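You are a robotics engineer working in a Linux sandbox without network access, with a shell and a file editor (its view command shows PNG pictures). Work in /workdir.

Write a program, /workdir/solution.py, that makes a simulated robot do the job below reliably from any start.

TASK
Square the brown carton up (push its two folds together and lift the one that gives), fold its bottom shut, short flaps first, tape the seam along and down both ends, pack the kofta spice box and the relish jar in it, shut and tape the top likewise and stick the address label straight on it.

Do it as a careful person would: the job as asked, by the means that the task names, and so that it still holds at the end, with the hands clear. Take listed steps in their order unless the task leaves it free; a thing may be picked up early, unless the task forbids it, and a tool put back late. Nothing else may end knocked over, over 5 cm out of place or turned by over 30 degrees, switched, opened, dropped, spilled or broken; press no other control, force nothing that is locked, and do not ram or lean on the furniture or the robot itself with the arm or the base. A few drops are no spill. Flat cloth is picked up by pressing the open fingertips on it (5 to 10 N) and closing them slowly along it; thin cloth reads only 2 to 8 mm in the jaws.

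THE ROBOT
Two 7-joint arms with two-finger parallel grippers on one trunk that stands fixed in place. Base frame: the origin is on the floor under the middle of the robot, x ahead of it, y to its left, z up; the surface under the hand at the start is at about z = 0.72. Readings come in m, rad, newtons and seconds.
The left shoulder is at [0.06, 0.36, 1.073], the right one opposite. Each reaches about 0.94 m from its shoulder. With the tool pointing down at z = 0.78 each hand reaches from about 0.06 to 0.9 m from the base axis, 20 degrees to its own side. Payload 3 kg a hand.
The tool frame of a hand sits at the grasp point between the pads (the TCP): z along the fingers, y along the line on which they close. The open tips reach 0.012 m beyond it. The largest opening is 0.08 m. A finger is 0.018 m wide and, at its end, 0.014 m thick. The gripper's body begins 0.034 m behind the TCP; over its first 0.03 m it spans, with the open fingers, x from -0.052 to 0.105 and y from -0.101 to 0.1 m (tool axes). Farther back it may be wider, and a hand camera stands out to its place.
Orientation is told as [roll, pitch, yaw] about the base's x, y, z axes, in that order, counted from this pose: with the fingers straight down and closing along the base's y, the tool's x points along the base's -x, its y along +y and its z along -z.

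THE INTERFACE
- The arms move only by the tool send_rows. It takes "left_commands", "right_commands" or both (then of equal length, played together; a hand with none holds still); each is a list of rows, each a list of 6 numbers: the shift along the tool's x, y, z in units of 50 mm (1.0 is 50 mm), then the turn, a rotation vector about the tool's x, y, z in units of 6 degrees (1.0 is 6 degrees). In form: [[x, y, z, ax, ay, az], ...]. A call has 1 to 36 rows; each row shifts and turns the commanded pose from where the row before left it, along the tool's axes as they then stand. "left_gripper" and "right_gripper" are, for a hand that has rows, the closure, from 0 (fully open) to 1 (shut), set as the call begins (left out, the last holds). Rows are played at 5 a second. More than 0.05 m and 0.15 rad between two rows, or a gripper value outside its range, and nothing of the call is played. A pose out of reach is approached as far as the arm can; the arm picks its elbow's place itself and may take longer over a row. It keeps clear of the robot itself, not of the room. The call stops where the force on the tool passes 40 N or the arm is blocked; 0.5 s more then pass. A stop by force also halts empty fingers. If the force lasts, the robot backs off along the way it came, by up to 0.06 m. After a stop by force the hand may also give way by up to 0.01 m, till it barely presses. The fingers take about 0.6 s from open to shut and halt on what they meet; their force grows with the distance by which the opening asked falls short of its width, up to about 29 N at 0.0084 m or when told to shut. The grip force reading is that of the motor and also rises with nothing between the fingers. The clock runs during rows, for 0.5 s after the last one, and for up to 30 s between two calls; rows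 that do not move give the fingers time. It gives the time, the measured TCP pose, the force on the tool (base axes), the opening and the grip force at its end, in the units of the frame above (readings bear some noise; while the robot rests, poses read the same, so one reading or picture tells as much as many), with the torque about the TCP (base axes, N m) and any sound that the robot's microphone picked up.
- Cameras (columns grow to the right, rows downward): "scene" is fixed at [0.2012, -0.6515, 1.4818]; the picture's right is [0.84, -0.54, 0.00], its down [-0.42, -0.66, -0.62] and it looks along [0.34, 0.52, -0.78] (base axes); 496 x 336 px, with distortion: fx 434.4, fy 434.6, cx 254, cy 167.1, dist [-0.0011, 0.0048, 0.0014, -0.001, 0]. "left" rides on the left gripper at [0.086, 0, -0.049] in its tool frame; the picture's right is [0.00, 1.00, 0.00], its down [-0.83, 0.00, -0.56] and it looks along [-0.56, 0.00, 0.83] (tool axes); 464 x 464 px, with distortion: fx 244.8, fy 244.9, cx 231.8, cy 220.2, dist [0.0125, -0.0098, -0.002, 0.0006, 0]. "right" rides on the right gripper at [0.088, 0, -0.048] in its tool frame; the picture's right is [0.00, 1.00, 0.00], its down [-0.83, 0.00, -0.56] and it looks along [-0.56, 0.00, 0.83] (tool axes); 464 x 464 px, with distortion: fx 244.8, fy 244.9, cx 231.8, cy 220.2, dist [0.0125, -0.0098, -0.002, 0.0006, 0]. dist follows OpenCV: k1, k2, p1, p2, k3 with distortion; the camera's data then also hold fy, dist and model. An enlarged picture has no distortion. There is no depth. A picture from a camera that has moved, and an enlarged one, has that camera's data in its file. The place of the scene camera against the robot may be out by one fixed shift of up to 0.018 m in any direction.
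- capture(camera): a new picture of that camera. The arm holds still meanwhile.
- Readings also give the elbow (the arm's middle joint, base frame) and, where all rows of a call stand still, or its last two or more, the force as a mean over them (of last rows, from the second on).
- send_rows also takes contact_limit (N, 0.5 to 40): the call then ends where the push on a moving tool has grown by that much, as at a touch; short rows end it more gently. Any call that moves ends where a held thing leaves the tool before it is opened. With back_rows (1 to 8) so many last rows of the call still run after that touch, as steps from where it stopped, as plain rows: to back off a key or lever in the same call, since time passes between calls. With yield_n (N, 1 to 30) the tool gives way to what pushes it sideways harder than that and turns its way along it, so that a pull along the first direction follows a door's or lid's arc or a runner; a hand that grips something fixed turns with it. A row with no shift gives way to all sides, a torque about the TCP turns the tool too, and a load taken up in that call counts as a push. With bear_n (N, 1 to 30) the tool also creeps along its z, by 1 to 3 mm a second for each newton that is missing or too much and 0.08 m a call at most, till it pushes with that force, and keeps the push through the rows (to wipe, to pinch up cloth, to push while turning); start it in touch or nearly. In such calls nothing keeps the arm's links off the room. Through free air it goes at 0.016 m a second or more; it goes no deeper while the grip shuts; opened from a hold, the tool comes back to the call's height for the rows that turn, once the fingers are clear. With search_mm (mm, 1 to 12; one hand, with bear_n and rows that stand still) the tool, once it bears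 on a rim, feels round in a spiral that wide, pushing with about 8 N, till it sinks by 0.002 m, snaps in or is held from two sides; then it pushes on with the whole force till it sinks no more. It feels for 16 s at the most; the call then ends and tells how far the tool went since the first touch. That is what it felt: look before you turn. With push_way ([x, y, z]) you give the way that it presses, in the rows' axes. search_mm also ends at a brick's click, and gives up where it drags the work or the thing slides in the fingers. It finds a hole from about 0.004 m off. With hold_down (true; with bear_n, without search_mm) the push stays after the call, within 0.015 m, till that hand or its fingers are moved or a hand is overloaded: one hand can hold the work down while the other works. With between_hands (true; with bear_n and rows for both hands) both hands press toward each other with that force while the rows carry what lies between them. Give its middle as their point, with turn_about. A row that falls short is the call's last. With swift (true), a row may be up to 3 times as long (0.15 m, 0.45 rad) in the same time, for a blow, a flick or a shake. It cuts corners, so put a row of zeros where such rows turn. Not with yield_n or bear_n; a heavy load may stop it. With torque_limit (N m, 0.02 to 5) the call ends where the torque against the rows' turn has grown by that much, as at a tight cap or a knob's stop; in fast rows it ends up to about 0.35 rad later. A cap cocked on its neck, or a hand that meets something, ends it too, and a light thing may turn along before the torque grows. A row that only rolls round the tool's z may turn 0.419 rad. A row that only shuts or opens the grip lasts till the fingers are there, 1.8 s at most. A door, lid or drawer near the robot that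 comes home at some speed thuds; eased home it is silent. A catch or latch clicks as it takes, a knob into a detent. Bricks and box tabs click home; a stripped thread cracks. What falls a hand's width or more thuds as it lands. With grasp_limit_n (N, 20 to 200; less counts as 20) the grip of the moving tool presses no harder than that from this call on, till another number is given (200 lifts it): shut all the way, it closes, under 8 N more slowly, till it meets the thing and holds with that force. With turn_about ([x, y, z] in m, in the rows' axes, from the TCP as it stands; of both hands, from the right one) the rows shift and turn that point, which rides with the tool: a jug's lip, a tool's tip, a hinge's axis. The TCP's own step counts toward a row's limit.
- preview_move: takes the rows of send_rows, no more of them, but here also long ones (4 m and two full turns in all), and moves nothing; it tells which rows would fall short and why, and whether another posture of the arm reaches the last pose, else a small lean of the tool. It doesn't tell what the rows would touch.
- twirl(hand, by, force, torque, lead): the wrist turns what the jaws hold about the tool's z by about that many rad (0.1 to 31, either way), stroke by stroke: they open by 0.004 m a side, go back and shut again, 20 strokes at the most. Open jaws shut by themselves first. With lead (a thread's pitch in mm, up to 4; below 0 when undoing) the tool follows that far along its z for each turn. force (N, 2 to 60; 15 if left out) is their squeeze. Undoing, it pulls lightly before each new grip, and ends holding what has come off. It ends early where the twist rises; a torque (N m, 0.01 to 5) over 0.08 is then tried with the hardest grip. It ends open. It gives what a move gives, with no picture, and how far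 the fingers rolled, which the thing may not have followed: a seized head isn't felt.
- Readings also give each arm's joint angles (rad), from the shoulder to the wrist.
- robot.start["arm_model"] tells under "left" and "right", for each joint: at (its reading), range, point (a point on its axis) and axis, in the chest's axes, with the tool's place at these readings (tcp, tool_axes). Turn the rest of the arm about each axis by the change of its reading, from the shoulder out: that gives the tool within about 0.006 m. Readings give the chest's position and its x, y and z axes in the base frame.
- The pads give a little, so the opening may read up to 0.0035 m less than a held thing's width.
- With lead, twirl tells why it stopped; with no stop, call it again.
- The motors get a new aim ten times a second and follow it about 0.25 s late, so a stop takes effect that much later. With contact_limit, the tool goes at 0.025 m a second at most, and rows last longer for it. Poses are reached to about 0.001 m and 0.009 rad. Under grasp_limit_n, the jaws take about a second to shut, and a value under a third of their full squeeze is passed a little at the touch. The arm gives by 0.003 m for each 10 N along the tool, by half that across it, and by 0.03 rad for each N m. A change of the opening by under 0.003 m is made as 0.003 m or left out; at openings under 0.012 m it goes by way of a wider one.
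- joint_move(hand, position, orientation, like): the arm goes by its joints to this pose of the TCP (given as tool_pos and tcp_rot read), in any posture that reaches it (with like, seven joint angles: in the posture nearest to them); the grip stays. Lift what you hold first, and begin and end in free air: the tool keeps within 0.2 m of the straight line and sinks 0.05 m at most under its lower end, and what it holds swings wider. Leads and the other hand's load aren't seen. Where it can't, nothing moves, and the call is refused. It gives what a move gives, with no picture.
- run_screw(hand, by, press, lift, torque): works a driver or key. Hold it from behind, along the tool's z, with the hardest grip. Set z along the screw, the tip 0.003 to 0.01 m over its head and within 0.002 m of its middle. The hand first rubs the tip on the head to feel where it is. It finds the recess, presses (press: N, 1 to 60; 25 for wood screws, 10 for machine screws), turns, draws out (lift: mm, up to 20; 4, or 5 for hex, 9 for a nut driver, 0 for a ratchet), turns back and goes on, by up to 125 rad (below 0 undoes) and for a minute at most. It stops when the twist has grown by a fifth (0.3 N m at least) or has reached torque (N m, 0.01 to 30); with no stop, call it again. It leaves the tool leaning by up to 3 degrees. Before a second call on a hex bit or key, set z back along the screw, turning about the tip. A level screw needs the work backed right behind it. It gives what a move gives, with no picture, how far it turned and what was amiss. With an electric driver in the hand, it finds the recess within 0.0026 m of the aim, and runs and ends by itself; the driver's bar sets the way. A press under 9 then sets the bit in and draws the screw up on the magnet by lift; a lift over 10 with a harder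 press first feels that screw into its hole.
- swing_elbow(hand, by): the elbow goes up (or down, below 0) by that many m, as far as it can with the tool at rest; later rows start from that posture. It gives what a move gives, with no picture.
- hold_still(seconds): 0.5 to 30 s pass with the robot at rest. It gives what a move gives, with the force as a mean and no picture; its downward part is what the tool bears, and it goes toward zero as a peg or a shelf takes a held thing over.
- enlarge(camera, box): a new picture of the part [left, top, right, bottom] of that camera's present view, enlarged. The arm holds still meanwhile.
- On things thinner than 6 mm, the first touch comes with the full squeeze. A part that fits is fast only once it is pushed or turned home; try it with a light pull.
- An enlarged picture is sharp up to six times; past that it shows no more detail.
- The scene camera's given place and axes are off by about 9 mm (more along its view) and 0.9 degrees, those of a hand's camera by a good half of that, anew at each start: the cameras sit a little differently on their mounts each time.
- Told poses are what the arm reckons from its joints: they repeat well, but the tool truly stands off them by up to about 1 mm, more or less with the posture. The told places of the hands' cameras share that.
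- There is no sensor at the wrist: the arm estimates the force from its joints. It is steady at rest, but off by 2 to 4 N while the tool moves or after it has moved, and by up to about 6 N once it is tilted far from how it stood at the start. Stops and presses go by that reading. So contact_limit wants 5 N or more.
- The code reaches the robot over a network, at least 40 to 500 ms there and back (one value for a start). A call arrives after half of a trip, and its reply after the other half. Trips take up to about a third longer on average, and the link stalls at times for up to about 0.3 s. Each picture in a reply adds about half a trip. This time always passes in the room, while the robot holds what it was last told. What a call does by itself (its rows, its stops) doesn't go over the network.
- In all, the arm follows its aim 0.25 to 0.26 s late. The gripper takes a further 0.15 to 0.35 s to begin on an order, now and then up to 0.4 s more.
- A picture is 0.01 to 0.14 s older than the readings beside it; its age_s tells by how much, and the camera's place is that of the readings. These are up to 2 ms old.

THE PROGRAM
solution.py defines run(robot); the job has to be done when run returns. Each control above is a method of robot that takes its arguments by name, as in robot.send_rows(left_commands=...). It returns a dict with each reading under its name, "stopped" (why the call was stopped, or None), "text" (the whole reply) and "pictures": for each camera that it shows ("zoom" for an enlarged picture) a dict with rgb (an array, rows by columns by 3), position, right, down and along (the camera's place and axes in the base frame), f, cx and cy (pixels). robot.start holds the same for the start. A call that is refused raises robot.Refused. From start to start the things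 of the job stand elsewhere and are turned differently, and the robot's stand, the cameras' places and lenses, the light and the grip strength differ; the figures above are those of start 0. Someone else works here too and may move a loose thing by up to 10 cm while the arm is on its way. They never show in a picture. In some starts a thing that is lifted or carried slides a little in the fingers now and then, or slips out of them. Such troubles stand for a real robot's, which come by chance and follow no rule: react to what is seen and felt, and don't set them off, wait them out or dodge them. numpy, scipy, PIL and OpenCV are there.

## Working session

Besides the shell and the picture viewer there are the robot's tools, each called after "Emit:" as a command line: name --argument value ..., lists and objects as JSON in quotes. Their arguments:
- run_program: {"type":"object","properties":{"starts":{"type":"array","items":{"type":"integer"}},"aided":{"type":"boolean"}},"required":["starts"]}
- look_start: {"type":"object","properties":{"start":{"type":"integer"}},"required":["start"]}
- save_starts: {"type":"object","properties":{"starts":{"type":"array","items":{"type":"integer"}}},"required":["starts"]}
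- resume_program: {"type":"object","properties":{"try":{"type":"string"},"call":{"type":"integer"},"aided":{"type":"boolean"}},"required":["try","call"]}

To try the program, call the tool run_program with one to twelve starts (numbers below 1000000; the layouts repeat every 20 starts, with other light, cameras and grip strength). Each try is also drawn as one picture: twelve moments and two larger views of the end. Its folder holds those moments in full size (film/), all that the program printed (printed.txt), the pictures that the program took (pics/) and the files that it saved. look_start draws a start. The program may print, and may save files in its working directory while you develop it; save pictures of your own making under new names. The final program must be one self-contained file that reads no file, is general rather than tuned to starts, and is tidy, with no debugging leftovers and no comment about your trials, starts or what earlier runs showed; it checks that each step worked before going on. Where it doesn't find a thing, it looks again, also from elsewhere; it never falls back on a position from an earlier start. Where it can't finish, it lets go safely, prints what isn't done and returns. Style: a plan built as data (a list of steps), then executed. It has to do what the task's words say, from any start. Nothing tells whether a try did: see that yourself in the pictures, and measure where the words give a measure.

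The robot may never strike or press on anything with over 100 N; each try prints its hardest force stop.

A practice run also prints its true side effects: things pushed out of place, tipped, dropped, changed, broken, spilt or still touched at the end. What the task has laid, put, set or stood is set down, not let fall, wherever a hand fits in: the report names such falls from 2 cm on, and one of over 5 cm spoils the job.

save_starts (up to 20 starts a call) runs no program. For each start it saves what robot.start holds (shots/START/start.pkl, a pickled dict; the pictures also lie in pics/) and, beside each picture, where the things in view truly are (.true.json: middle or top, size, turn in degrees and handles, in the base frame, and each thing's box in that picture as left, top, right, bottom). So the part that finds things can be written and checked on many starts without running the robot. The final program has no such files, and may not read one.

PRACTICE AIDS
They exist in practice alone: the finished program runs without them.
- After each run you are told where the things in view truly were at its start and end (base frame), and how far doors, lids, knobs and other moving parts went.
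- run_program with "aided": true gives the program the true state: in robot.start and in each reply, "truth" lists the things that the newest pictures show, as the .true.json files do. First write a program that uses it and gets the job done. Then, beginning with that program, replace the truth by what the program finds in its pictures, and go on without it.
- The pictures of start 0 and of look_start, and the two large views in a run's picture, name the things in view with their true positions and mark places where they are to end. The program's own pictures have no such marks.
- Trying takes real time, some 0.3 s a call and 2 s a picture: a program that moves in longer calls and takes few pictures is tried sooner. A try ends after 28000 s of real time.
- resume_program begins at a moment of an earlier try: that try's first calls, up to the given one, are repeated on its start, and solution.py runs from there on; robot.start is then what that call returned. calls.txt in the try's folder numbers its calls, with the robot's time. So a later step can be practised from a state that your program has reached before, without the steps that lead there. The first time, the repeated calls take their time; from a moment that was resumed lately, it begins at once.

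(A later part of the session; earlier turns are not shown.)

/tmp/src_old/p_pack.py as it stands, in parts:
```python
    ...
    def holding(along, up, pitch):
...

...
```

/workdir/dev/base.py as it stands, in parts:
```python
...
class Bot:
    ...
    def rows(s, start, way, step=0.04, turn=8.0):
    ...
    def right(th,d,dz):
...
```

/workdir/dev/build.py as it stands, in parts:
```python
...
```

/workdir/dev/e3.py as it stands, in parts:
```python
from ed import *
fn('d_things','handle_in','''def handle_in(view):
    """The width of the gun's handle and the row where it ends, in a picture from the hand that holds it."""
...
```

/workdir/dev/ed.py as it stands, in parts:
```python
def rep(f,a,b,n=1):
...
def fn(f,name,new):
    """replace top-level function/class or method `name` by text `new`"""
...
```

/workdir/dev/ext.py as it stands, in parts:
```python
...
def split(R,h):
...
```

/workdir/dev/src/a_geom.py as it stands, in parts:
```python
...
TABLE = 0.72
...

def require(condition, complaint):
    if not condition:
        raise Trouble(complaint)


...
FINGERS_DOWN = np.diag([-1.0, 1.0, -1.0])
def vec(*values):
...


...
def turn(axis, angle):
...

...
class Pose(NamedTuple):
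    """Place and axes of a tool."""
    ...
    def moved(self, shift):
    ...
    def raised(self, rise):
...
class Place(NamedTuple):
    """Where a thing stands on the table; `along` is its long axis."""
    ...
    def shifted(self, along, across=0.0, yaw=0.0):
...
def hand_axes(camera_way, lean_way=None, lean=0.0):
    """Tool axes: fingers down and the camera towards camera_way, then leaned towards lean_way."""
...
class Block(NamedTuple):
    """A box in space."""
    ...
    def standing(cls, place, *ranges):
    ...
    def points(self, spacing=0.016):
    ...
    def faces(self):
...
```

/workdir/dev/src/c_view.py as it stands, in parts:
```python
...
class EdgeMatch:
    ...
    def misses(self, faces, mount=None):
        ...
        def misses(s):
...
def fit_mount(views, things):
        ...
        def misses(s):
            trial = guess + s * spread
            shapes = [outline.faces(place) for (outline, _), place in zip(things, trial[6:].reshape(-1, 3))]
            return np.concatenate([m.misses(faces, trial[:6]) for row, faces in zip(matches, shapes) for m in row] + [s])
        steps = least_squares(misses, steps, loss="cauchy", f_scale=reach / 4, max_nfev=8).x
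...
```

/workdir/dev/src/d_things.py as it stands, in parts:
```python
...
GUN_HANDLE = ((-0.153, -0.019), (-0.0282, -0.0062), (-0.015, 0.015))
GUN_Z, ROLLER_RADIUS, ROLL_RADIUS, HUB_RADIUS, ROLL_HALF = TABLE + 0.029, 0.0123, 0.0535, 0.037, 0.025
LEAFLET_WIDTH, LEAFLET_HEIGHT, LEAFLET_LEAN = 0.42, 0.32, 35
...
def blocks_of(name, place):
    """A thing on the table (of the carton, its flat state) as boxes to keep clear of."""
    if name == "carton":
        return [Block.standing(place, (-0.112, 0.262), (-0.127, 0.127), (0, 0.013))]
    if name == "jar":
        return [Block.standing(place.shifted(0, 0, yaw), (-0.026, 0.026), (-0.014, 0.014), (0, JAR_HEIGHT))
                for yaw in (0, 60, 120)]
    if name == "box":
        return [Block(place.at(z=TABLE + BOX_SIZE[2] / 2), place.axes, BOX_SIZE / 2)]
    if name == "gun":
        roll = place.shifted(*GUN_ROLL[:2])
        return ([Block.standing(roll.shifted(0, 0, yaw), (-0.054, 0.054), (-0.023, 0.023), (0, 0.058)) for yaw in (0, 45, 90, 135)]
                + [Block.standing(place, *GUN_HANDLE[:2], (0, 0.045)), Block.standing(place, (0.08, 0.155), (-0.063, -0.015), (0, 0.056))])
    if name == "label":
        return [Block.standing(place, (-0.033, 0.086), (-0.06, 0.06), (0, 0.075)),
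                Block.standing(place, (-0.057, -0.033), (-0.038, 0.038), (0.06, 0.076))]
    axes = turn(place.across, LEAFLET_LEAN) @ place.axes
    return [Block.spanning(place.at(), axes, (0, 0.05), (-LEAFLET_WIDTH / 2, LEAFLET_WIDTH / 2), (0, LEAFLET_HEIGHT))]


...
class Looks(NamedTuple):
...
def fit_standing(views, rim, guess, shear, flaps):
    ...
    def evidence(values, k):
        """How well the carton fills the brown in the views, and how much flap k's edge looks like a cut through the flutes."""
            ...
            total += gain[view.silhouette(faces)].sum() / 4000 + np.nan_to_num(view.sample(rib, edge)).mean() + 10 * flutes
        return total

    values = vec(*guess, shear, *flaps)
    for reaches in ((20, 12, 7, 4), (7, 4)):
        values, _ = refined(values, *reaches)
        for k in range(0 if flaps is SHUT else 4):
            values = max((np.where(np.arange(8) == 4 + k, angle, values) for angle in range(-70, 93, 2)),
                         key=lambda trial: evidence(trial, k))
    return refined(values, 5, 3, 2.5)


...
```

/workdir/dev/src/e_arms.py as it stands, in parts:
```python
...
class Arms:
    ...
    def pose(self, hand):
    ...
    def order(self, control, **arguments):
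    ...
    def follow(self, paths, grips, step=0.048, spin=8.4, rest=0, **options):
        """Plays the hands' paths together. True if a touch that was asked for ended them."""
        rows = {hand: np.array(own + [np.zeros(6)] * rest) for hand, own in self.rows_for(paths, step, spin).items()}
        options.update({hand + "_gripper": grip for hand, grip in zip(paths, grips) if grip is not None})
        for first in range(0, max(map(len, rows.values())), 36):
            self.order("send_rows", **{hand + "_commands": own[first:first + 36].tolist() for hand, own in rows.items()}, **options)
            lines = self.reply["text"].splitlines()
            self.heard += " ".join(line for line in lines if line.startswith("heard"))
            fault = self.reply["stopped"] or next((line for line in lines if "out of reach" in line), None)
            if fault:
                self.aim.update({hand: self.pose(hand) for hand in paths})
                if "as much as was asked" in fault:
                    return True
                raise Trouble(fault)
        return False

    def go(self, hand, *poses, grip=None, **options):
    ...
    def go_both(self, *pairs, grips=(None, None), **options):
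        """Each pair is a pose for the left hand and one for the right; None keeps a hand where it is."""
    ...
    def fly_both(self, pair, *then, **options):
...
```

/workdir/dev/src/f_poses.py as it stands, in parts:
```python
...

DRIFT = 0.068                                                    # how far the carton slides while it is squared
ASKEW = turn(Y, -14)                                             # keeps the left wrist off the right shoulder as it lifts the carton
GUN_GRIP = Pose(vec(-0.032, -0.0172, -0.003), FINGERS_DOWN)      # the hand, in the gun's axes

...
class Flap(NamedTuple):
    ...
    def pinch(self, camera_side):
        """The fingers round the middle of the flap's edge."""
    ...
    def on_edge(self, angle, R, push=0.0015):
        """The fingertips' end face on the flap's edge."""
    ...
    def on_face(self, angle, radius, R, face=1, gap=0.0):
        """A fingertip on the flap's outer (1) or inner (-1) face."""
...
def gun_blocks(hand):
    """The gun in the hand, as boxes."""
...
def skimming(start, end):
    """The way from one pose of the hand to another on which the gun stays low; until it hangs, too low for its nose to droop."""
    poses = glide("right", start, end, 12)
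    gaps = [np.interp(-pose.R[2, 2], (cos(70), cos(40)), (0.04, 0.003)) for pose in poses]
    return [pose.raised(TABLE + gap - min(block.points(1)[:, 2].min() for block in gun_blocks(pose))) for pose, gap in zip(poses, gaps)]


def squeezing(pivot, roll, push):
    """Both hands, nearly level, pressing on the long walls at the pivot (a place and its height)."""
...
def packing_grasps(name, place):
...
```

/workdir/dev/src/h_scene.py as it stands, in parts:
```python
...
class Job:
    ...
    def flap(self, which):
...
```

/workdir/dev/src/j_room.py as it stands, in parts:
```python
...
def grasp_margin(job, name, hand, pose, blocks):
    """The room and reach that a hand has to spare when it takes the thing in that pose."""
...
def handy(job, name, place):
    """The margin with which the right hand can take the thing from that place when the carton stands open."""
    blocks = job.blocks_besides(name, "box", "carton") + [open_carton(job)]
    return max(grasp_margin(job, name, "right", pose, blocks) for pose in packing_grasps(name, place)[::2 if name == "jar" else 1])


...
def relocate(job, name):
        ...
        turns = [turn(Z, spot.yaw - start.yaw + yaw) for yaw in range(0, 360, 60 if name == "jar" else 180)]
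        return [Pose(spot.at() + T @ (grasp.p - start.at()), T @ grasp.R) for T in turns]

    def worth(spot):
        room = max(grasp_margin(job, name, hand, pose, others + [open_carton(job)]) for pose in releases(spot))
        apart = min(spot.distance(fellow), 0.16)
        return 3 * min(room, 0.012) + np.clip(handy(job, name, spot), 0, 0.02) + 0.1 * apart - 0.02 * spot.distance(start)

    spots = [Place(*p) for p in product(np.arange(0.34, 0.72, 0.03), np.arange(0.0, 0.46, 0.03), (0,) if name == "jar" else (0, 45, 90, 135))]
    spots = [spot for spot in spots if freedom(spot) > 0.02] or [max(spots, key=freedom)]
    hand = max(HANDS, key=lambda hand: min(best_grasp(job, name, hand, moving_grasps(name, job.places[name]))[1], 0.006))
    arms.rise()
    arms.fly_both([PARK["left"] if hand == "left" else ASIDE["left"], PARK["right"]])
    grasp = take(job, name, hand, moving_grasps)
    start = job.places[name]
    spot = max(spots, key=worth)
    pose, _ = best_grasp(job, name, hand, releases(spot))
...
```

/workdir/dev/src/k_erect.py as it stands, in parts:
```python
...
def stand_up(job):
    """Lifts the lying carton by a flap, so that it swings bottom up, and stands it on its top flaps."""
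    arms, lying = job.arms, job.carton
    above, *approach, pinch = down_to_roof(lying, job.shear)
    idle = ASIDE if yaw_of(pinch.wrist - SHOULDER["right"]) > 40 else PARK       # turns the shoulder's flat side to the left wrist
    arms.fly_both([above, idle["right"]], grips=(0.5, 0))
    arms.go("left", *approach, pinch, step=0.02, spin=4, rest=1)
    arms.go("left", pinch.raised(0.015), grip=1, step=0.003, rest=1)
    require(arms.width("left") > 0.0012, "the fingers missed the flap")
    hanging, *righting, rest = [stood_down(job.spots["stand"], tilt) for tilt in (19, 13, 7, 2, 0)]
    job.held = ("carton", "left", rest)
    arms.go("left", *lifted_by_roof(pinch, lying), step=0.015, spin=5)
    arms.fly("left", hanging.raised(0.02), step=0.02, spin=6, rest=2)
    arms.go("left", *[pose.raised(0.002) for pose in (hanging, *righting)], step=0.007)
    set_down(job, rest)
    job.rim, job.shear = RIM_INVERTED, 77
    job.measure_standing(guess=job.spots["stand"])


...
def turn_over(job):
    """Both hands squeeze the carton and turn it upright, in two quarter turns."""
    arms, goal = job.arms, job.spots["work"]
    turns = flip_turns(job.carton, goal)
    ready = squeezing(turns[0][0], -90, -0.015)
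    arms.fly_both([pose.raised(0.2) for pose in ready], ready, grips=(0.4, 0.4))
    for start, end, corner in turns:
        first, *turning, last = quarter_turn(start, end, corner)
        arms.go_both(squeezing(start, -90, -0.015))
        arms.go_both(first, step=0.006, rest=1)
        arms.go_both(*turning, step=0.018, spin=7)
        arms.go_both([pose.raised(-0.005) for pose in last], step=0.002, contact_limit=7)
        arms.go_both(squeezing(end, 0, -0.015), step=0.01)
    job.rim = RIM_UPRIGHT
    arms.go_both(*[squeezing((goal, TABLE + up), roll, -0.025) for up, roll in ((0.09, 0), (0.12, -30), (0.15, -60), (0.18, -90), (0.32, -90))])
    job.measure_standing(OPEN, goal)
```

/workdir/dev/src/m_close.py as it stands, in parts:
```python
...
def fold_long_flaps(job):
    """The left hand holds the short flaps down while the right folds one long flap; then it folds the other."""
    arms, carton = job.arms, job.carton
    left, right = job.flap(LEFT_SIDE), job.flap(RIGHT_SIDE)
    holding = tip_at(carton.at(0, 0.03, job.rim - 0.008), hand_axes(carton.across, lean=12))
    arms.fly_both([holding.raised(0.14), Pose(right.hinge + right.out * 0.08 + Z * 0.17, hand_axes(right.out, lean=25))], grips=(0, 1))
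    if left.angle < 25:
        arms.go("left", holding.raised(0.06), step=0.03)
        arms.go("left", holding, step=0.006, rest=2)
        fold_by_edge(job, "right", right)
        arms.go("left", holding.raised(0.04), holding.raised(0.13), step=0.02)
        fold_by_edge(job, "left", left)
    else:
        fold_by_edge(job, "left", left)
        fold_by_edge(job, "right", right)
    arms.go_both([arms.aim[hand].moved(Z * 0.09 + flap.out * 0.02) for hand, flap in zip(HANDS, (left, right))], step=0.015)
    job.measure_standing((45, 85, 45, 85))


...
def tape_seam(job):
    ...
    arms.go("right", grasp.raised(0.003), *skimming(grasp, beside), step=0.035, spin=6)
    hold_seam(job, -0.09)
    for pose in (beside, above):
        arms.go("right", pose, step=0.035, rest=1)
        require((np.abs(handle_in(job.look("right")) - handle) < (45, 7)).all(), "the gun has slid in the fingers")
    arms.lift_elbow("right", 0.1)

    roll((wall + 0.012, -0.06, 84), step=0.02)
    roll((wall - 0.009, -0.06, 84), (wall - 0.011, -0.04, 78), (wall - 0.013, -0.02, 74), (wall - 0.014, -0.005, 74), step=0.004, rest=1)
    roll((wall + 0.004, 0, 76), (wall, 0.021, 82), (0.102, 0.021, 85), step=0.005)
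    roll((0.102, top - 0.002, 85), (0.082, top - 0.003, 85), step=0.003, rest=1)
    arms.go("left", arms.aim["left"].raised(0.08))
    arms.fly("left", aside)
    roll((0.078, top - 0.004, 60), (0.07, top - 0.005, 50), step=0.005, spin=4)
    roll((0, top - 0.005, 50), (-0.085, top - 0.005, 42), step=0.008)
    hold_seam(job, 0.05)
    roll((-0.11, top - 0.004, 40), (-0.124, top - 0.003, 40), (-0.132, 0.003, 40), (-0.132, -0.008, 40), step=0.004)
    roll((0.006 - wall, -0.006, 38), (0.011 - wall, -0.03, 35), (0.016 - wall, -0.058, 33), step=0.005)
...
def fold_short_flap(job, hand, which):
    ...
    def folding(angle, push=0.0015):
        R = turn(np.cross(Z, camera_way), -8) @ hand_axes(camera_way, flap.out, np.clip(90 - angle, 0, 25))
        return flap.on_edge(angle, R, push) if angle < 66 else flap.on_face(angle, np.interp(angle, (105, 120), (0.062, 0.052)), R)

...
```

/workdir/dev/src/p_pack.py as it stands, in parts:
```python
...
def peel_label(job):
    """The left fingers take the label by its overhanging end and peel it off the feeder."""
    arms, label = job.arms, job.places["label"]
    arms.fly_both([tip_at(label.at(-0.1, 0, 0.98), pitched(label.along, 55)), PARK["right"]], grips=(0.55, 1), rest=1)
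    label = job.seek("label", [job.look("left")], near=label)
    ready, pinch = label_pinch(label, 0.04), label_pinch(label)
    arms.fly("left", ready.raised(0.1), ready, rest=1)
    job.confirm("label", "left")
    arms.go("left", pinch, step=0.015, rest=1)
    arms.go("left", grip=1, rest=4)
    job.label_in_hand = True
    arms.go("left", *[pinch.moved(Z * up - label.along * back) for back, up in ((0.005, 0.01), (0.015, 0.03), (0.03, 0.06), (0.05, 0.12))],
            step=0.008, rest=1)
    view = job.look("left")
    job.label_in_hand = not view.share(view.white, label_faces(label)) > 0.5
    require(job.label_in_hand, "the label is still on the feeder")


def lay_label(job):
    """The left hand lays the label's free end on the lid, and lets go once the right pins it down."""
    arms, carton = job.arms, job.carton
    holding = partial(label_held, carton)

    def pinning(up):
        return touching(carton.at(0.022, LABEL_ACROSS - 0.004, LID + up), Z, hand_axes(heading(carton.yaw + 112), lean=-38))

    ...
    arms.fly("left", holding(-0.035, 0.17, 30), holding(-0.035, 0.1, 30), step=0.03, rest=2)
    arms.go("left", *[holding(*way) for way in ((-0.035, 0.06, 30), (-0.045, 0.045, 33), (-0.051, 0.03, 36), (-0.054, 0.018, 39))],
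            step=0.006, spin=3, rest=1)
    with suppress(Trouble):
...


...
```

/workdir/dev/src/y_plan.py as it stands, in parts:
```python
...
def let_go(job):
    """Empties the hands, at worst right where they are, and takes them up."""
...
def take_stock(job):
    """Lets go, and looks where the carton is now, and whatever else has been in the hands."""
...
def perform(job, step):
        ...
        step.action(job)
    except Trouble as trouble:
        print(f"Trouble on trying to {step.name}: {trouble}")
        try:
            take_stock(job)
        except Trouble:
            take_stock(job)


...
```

```bash
cd /workdir/dev && cat > /tmp/e.py <<'E'
from ed import *
fn('e_arms','force','')
rep('d_things','GUN_Z, ROLLER_RADIUS, ROLL_RADIUS, HUB_RADIUS, ROLL_HALF = TABLE + 0.029, 0.0123, 0.0535, 0.037, 0.025','GUN_Z, ROLLER_RADIUS, HUB_RADIUS, ROLL_HALF = TABLE + 0.029, 0.0123, 0.037, 0.025')
rep('c_view','''            trial = guess + s * spread
            shapes = [outline.faces(place) for (outline, _), place in zip(things, trial[6:].reshape(-1, 3))]
            return np.concatenate([m.misses(faces, trial[:6]) for row, faces in zip(matches, shapes) for m in row] + [s])''',
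'''            mount, places = np.split(guess + s * spread, [6])
            shapes = [outline.faces(place) for (outline, _), place in zip(things, places.reshape(-1, 3))]
            return np.concatenate([m.misses(faces, mount) for row, faces in zip(matches, shapes) for m in row] + [s])''')
rep('d_things','key=lambda trial: evidence(trial, k))','key=partial(evidence, k=k))')
rep('d_things','''        return ([Block.standing(roll.shifted(0, 0, yaw), (-0.054, 0.054), (-0.023, 0.023), (0, 0.058)) for yaw in (0, 45, 90, 135)]
                + [Block.standing(place, *GUN_HANDLE[:2], (0, 0.045)), Block.standing(place, (0.08, 0.155), (-0.063, -0.015), (0, 0.056))])''',
'''        handle = Block.standing(place, *GUN_HANDLE[:2], (0, 0.045))
        nose = Block.standing(place, (0.08, 0.155), (-0.063, -0.015), (0, 0.056))
        return [Block.standing(roll.shifted(0, 0, yaw), (-0.054, 0.054), (-0.023, 0.023), (0, 0.058))
                for yaw in (0, 45, 90, 135)] + [handle, nose]''')
rep('e_arms','''            self.order("send_rows", **{hand + "_commands": own[first:first + 36].tolist() for hand, own in rows.items()}, **options)''',
'''            commands = {hand + "_commands": own[first:first + 36].tolist() for hand, own in rows.items()}
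            self.order("send_rows", **commands, **options)''')
rep('f_poses','''DRIFT = 0.068                                                    # how far the carton slides while it is squared
ASKEW = turn(Y, -14)                                             # keeps the left wrist off the right shoulder as it lifts the carton
GUN_GRIP = Pose(vec(-0.032, -0.0172, -0.003), FINGERS_DOWN)      # the hand, in the gun's axes''',
'''DRIFT = 0.068                                                 # how far the carton slides while it is squared
ASKEW = turn(Y, -14)                                          # keeps the left wrist off the right shoulder as it lifts the carton
GUN_GRIP = Pose(vec(-0.032, -0.0172, -0.003), FINGERS_DOWN)   # the hand, in the gun's axes''')
rep('f_poses','''    return [pose.raised(TABLE + gap - min(block.points(1)[:, 2].min() for block in gun_blocks(pose))) for pose, gap in zip(poses, gaps)]''',
'''    lowest = [min(block.points(1)[:, 2].min() for block in gun_blocks(pose)) for pose in poses]
    return [pose.raised(TABLE + gap - z) for pose, gap, z in zip(poses, gaps, lowest)]''')
rep('j_room','''    return max(grasp_margin(job, name, "right", pose, blocks) for pose in packing_grasps(name, place)[::2 if name == "jar" else 1])''',
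'''    poses = packing_grasps(name, place)[::2 if name == "jar" else 1]
    return max(grasp_margin(job, name, "right", pose, blocks) for pose in poses)''')
rep('j_room','''    spots = [Place(*p) for p in product(np.arange(0.34, 0.72, 0.03), np.arange(0.0, 0.46, 0.03), (0,) if name == "jar" else (0, 45, 90, 135))]''',
'''    yaws = (0,) if name == "jar" else (0, 45, 90, 135)
    spots = [Place(*p) for p in product(np.arange(0.34, 0.72, 0.03), np.arange(0.0, 0.46, 0.03), yaws)]''')
rep('k_erect','''PARK       # turns the shoulder's flat side''','''PARK     # turns the shoulder's flat side''')
rep('k_erect','''    arms.go_both(*[squeezing((goal, TABLE + up), roll, -0.025) for up, roll in ((0.09, 0), (0.12, -30), (0.15, -60), (0.18, -90), (0.32, -90))])''',
'''    arms.go_both(*[squeezing((goal, TABLE + up), roll, -0.025)
                   for up, roll in ((0.09, 0), (0.12, -30), (0.15, -60), (0.18, -90), (0.32, -90))])''')
rep('m_close','''    arms.fly_both([holding.raised(0.14), Pose(right.hinge + right.out * 0.08 + Z * 0.17, hand_axes(right.out, lean=25))], grips=(0, 1))''',
'''    waiting = Pose(right.hinge + right.out * 0.08 + Z * 0.17, hand_axes(right.out, lean=25))
    arms.fly_both([holding.raised(0.14), waiting], grips=(0, 1))''')
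rep('m_close','''(wall - 0.014, -0.005, 74), step=0.004, rest=1)''','''(wall - 0.014, -0.005, 74),
         step=0.004, rest=1)''')
rep('m_close','''        return flap.on_edge(angle, R, push) if angle < 66 else flap.on_face(angle, np.interp(angle, (105, 120), (0.062, 0.052)), R)''',
'''        radius = np.interp(angle, (105, 120), (0.062, 0.052))
        return flap.on_edge(angle, R, push) if angle < 66 else flap.on_face(angle, radius, R)''')
rep('p_pack','''    arms.go("left", *[pinch.moved(Z * up - label.along * back) for back, up in ((0.005, 0.01), (0.015, 0.03), (0.03, 0.06), (0.05, 0.12))],
            step=0.008, rest=1)''','''    peeling = ((0.005, 0.01), (0.015, 0.03), (0.03, 0.06), (0.05, 0.12))
    arms.go("left", *[pinch.moved(Z * up - label.along * back) for back, up in peeling], step=0.008, rest=1)''')
rep('p_pack','''    arms.go("left", *[holding(*way) for way in ((-0.035, 0.06, 30), (-0.045, 0.045, 33), (-0.051, 0.03, 36), (-0.054, 0.018, 39))],
            step=0.006, spin=3, rest=1)''','''    lowering = ((-0.035, 0.06, 30), (-0.045, 0.045, 33), (-0.051, 0.03, 36), (-0.054, 0.018, 39))
    arms.go("left", *[holding(*way) for way in lowering], step=0.006, spin=3, rest=1)''')
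rep('a_geom','''def require(condition, complaint):''','''TROUBLES = (Trouble, ValueError, IndexError)             # the last two come of a picture with nothing to measure in it


def require(condition, complaint):''')
rep('y_plan','''    except Trouble as trouble:
        print(f"Trouble on trying to {step.name}: {trouble}")
        try:
            take_stock(job)
        except Trouble:''','''    except TROUBLES as trouble:
        print(f"Trouble on trying to {step.name}: {trouble}")
        try:
            take_stock(job)
        except TROUBLES:''')
rep('y_plan','''    except Trouble as trouble:
        let_go(job)''','''    except TROUBLES as trouble:
        let_go(job)''')
E
PYTHONPATH=. python /tmp/e.py && python build.py final && timeout 500 python dry.py nokin 1 2>&1 | tail -5; python build.py final
```

```text
1993 lines
1 slide 75 sq 16 stand [ 0.52 -0.16] work [ 0.52 -0.19 20.  ] room 22 reach 22 moves 2 pushed 0 t=770s cpu 6 
1993 lines
```

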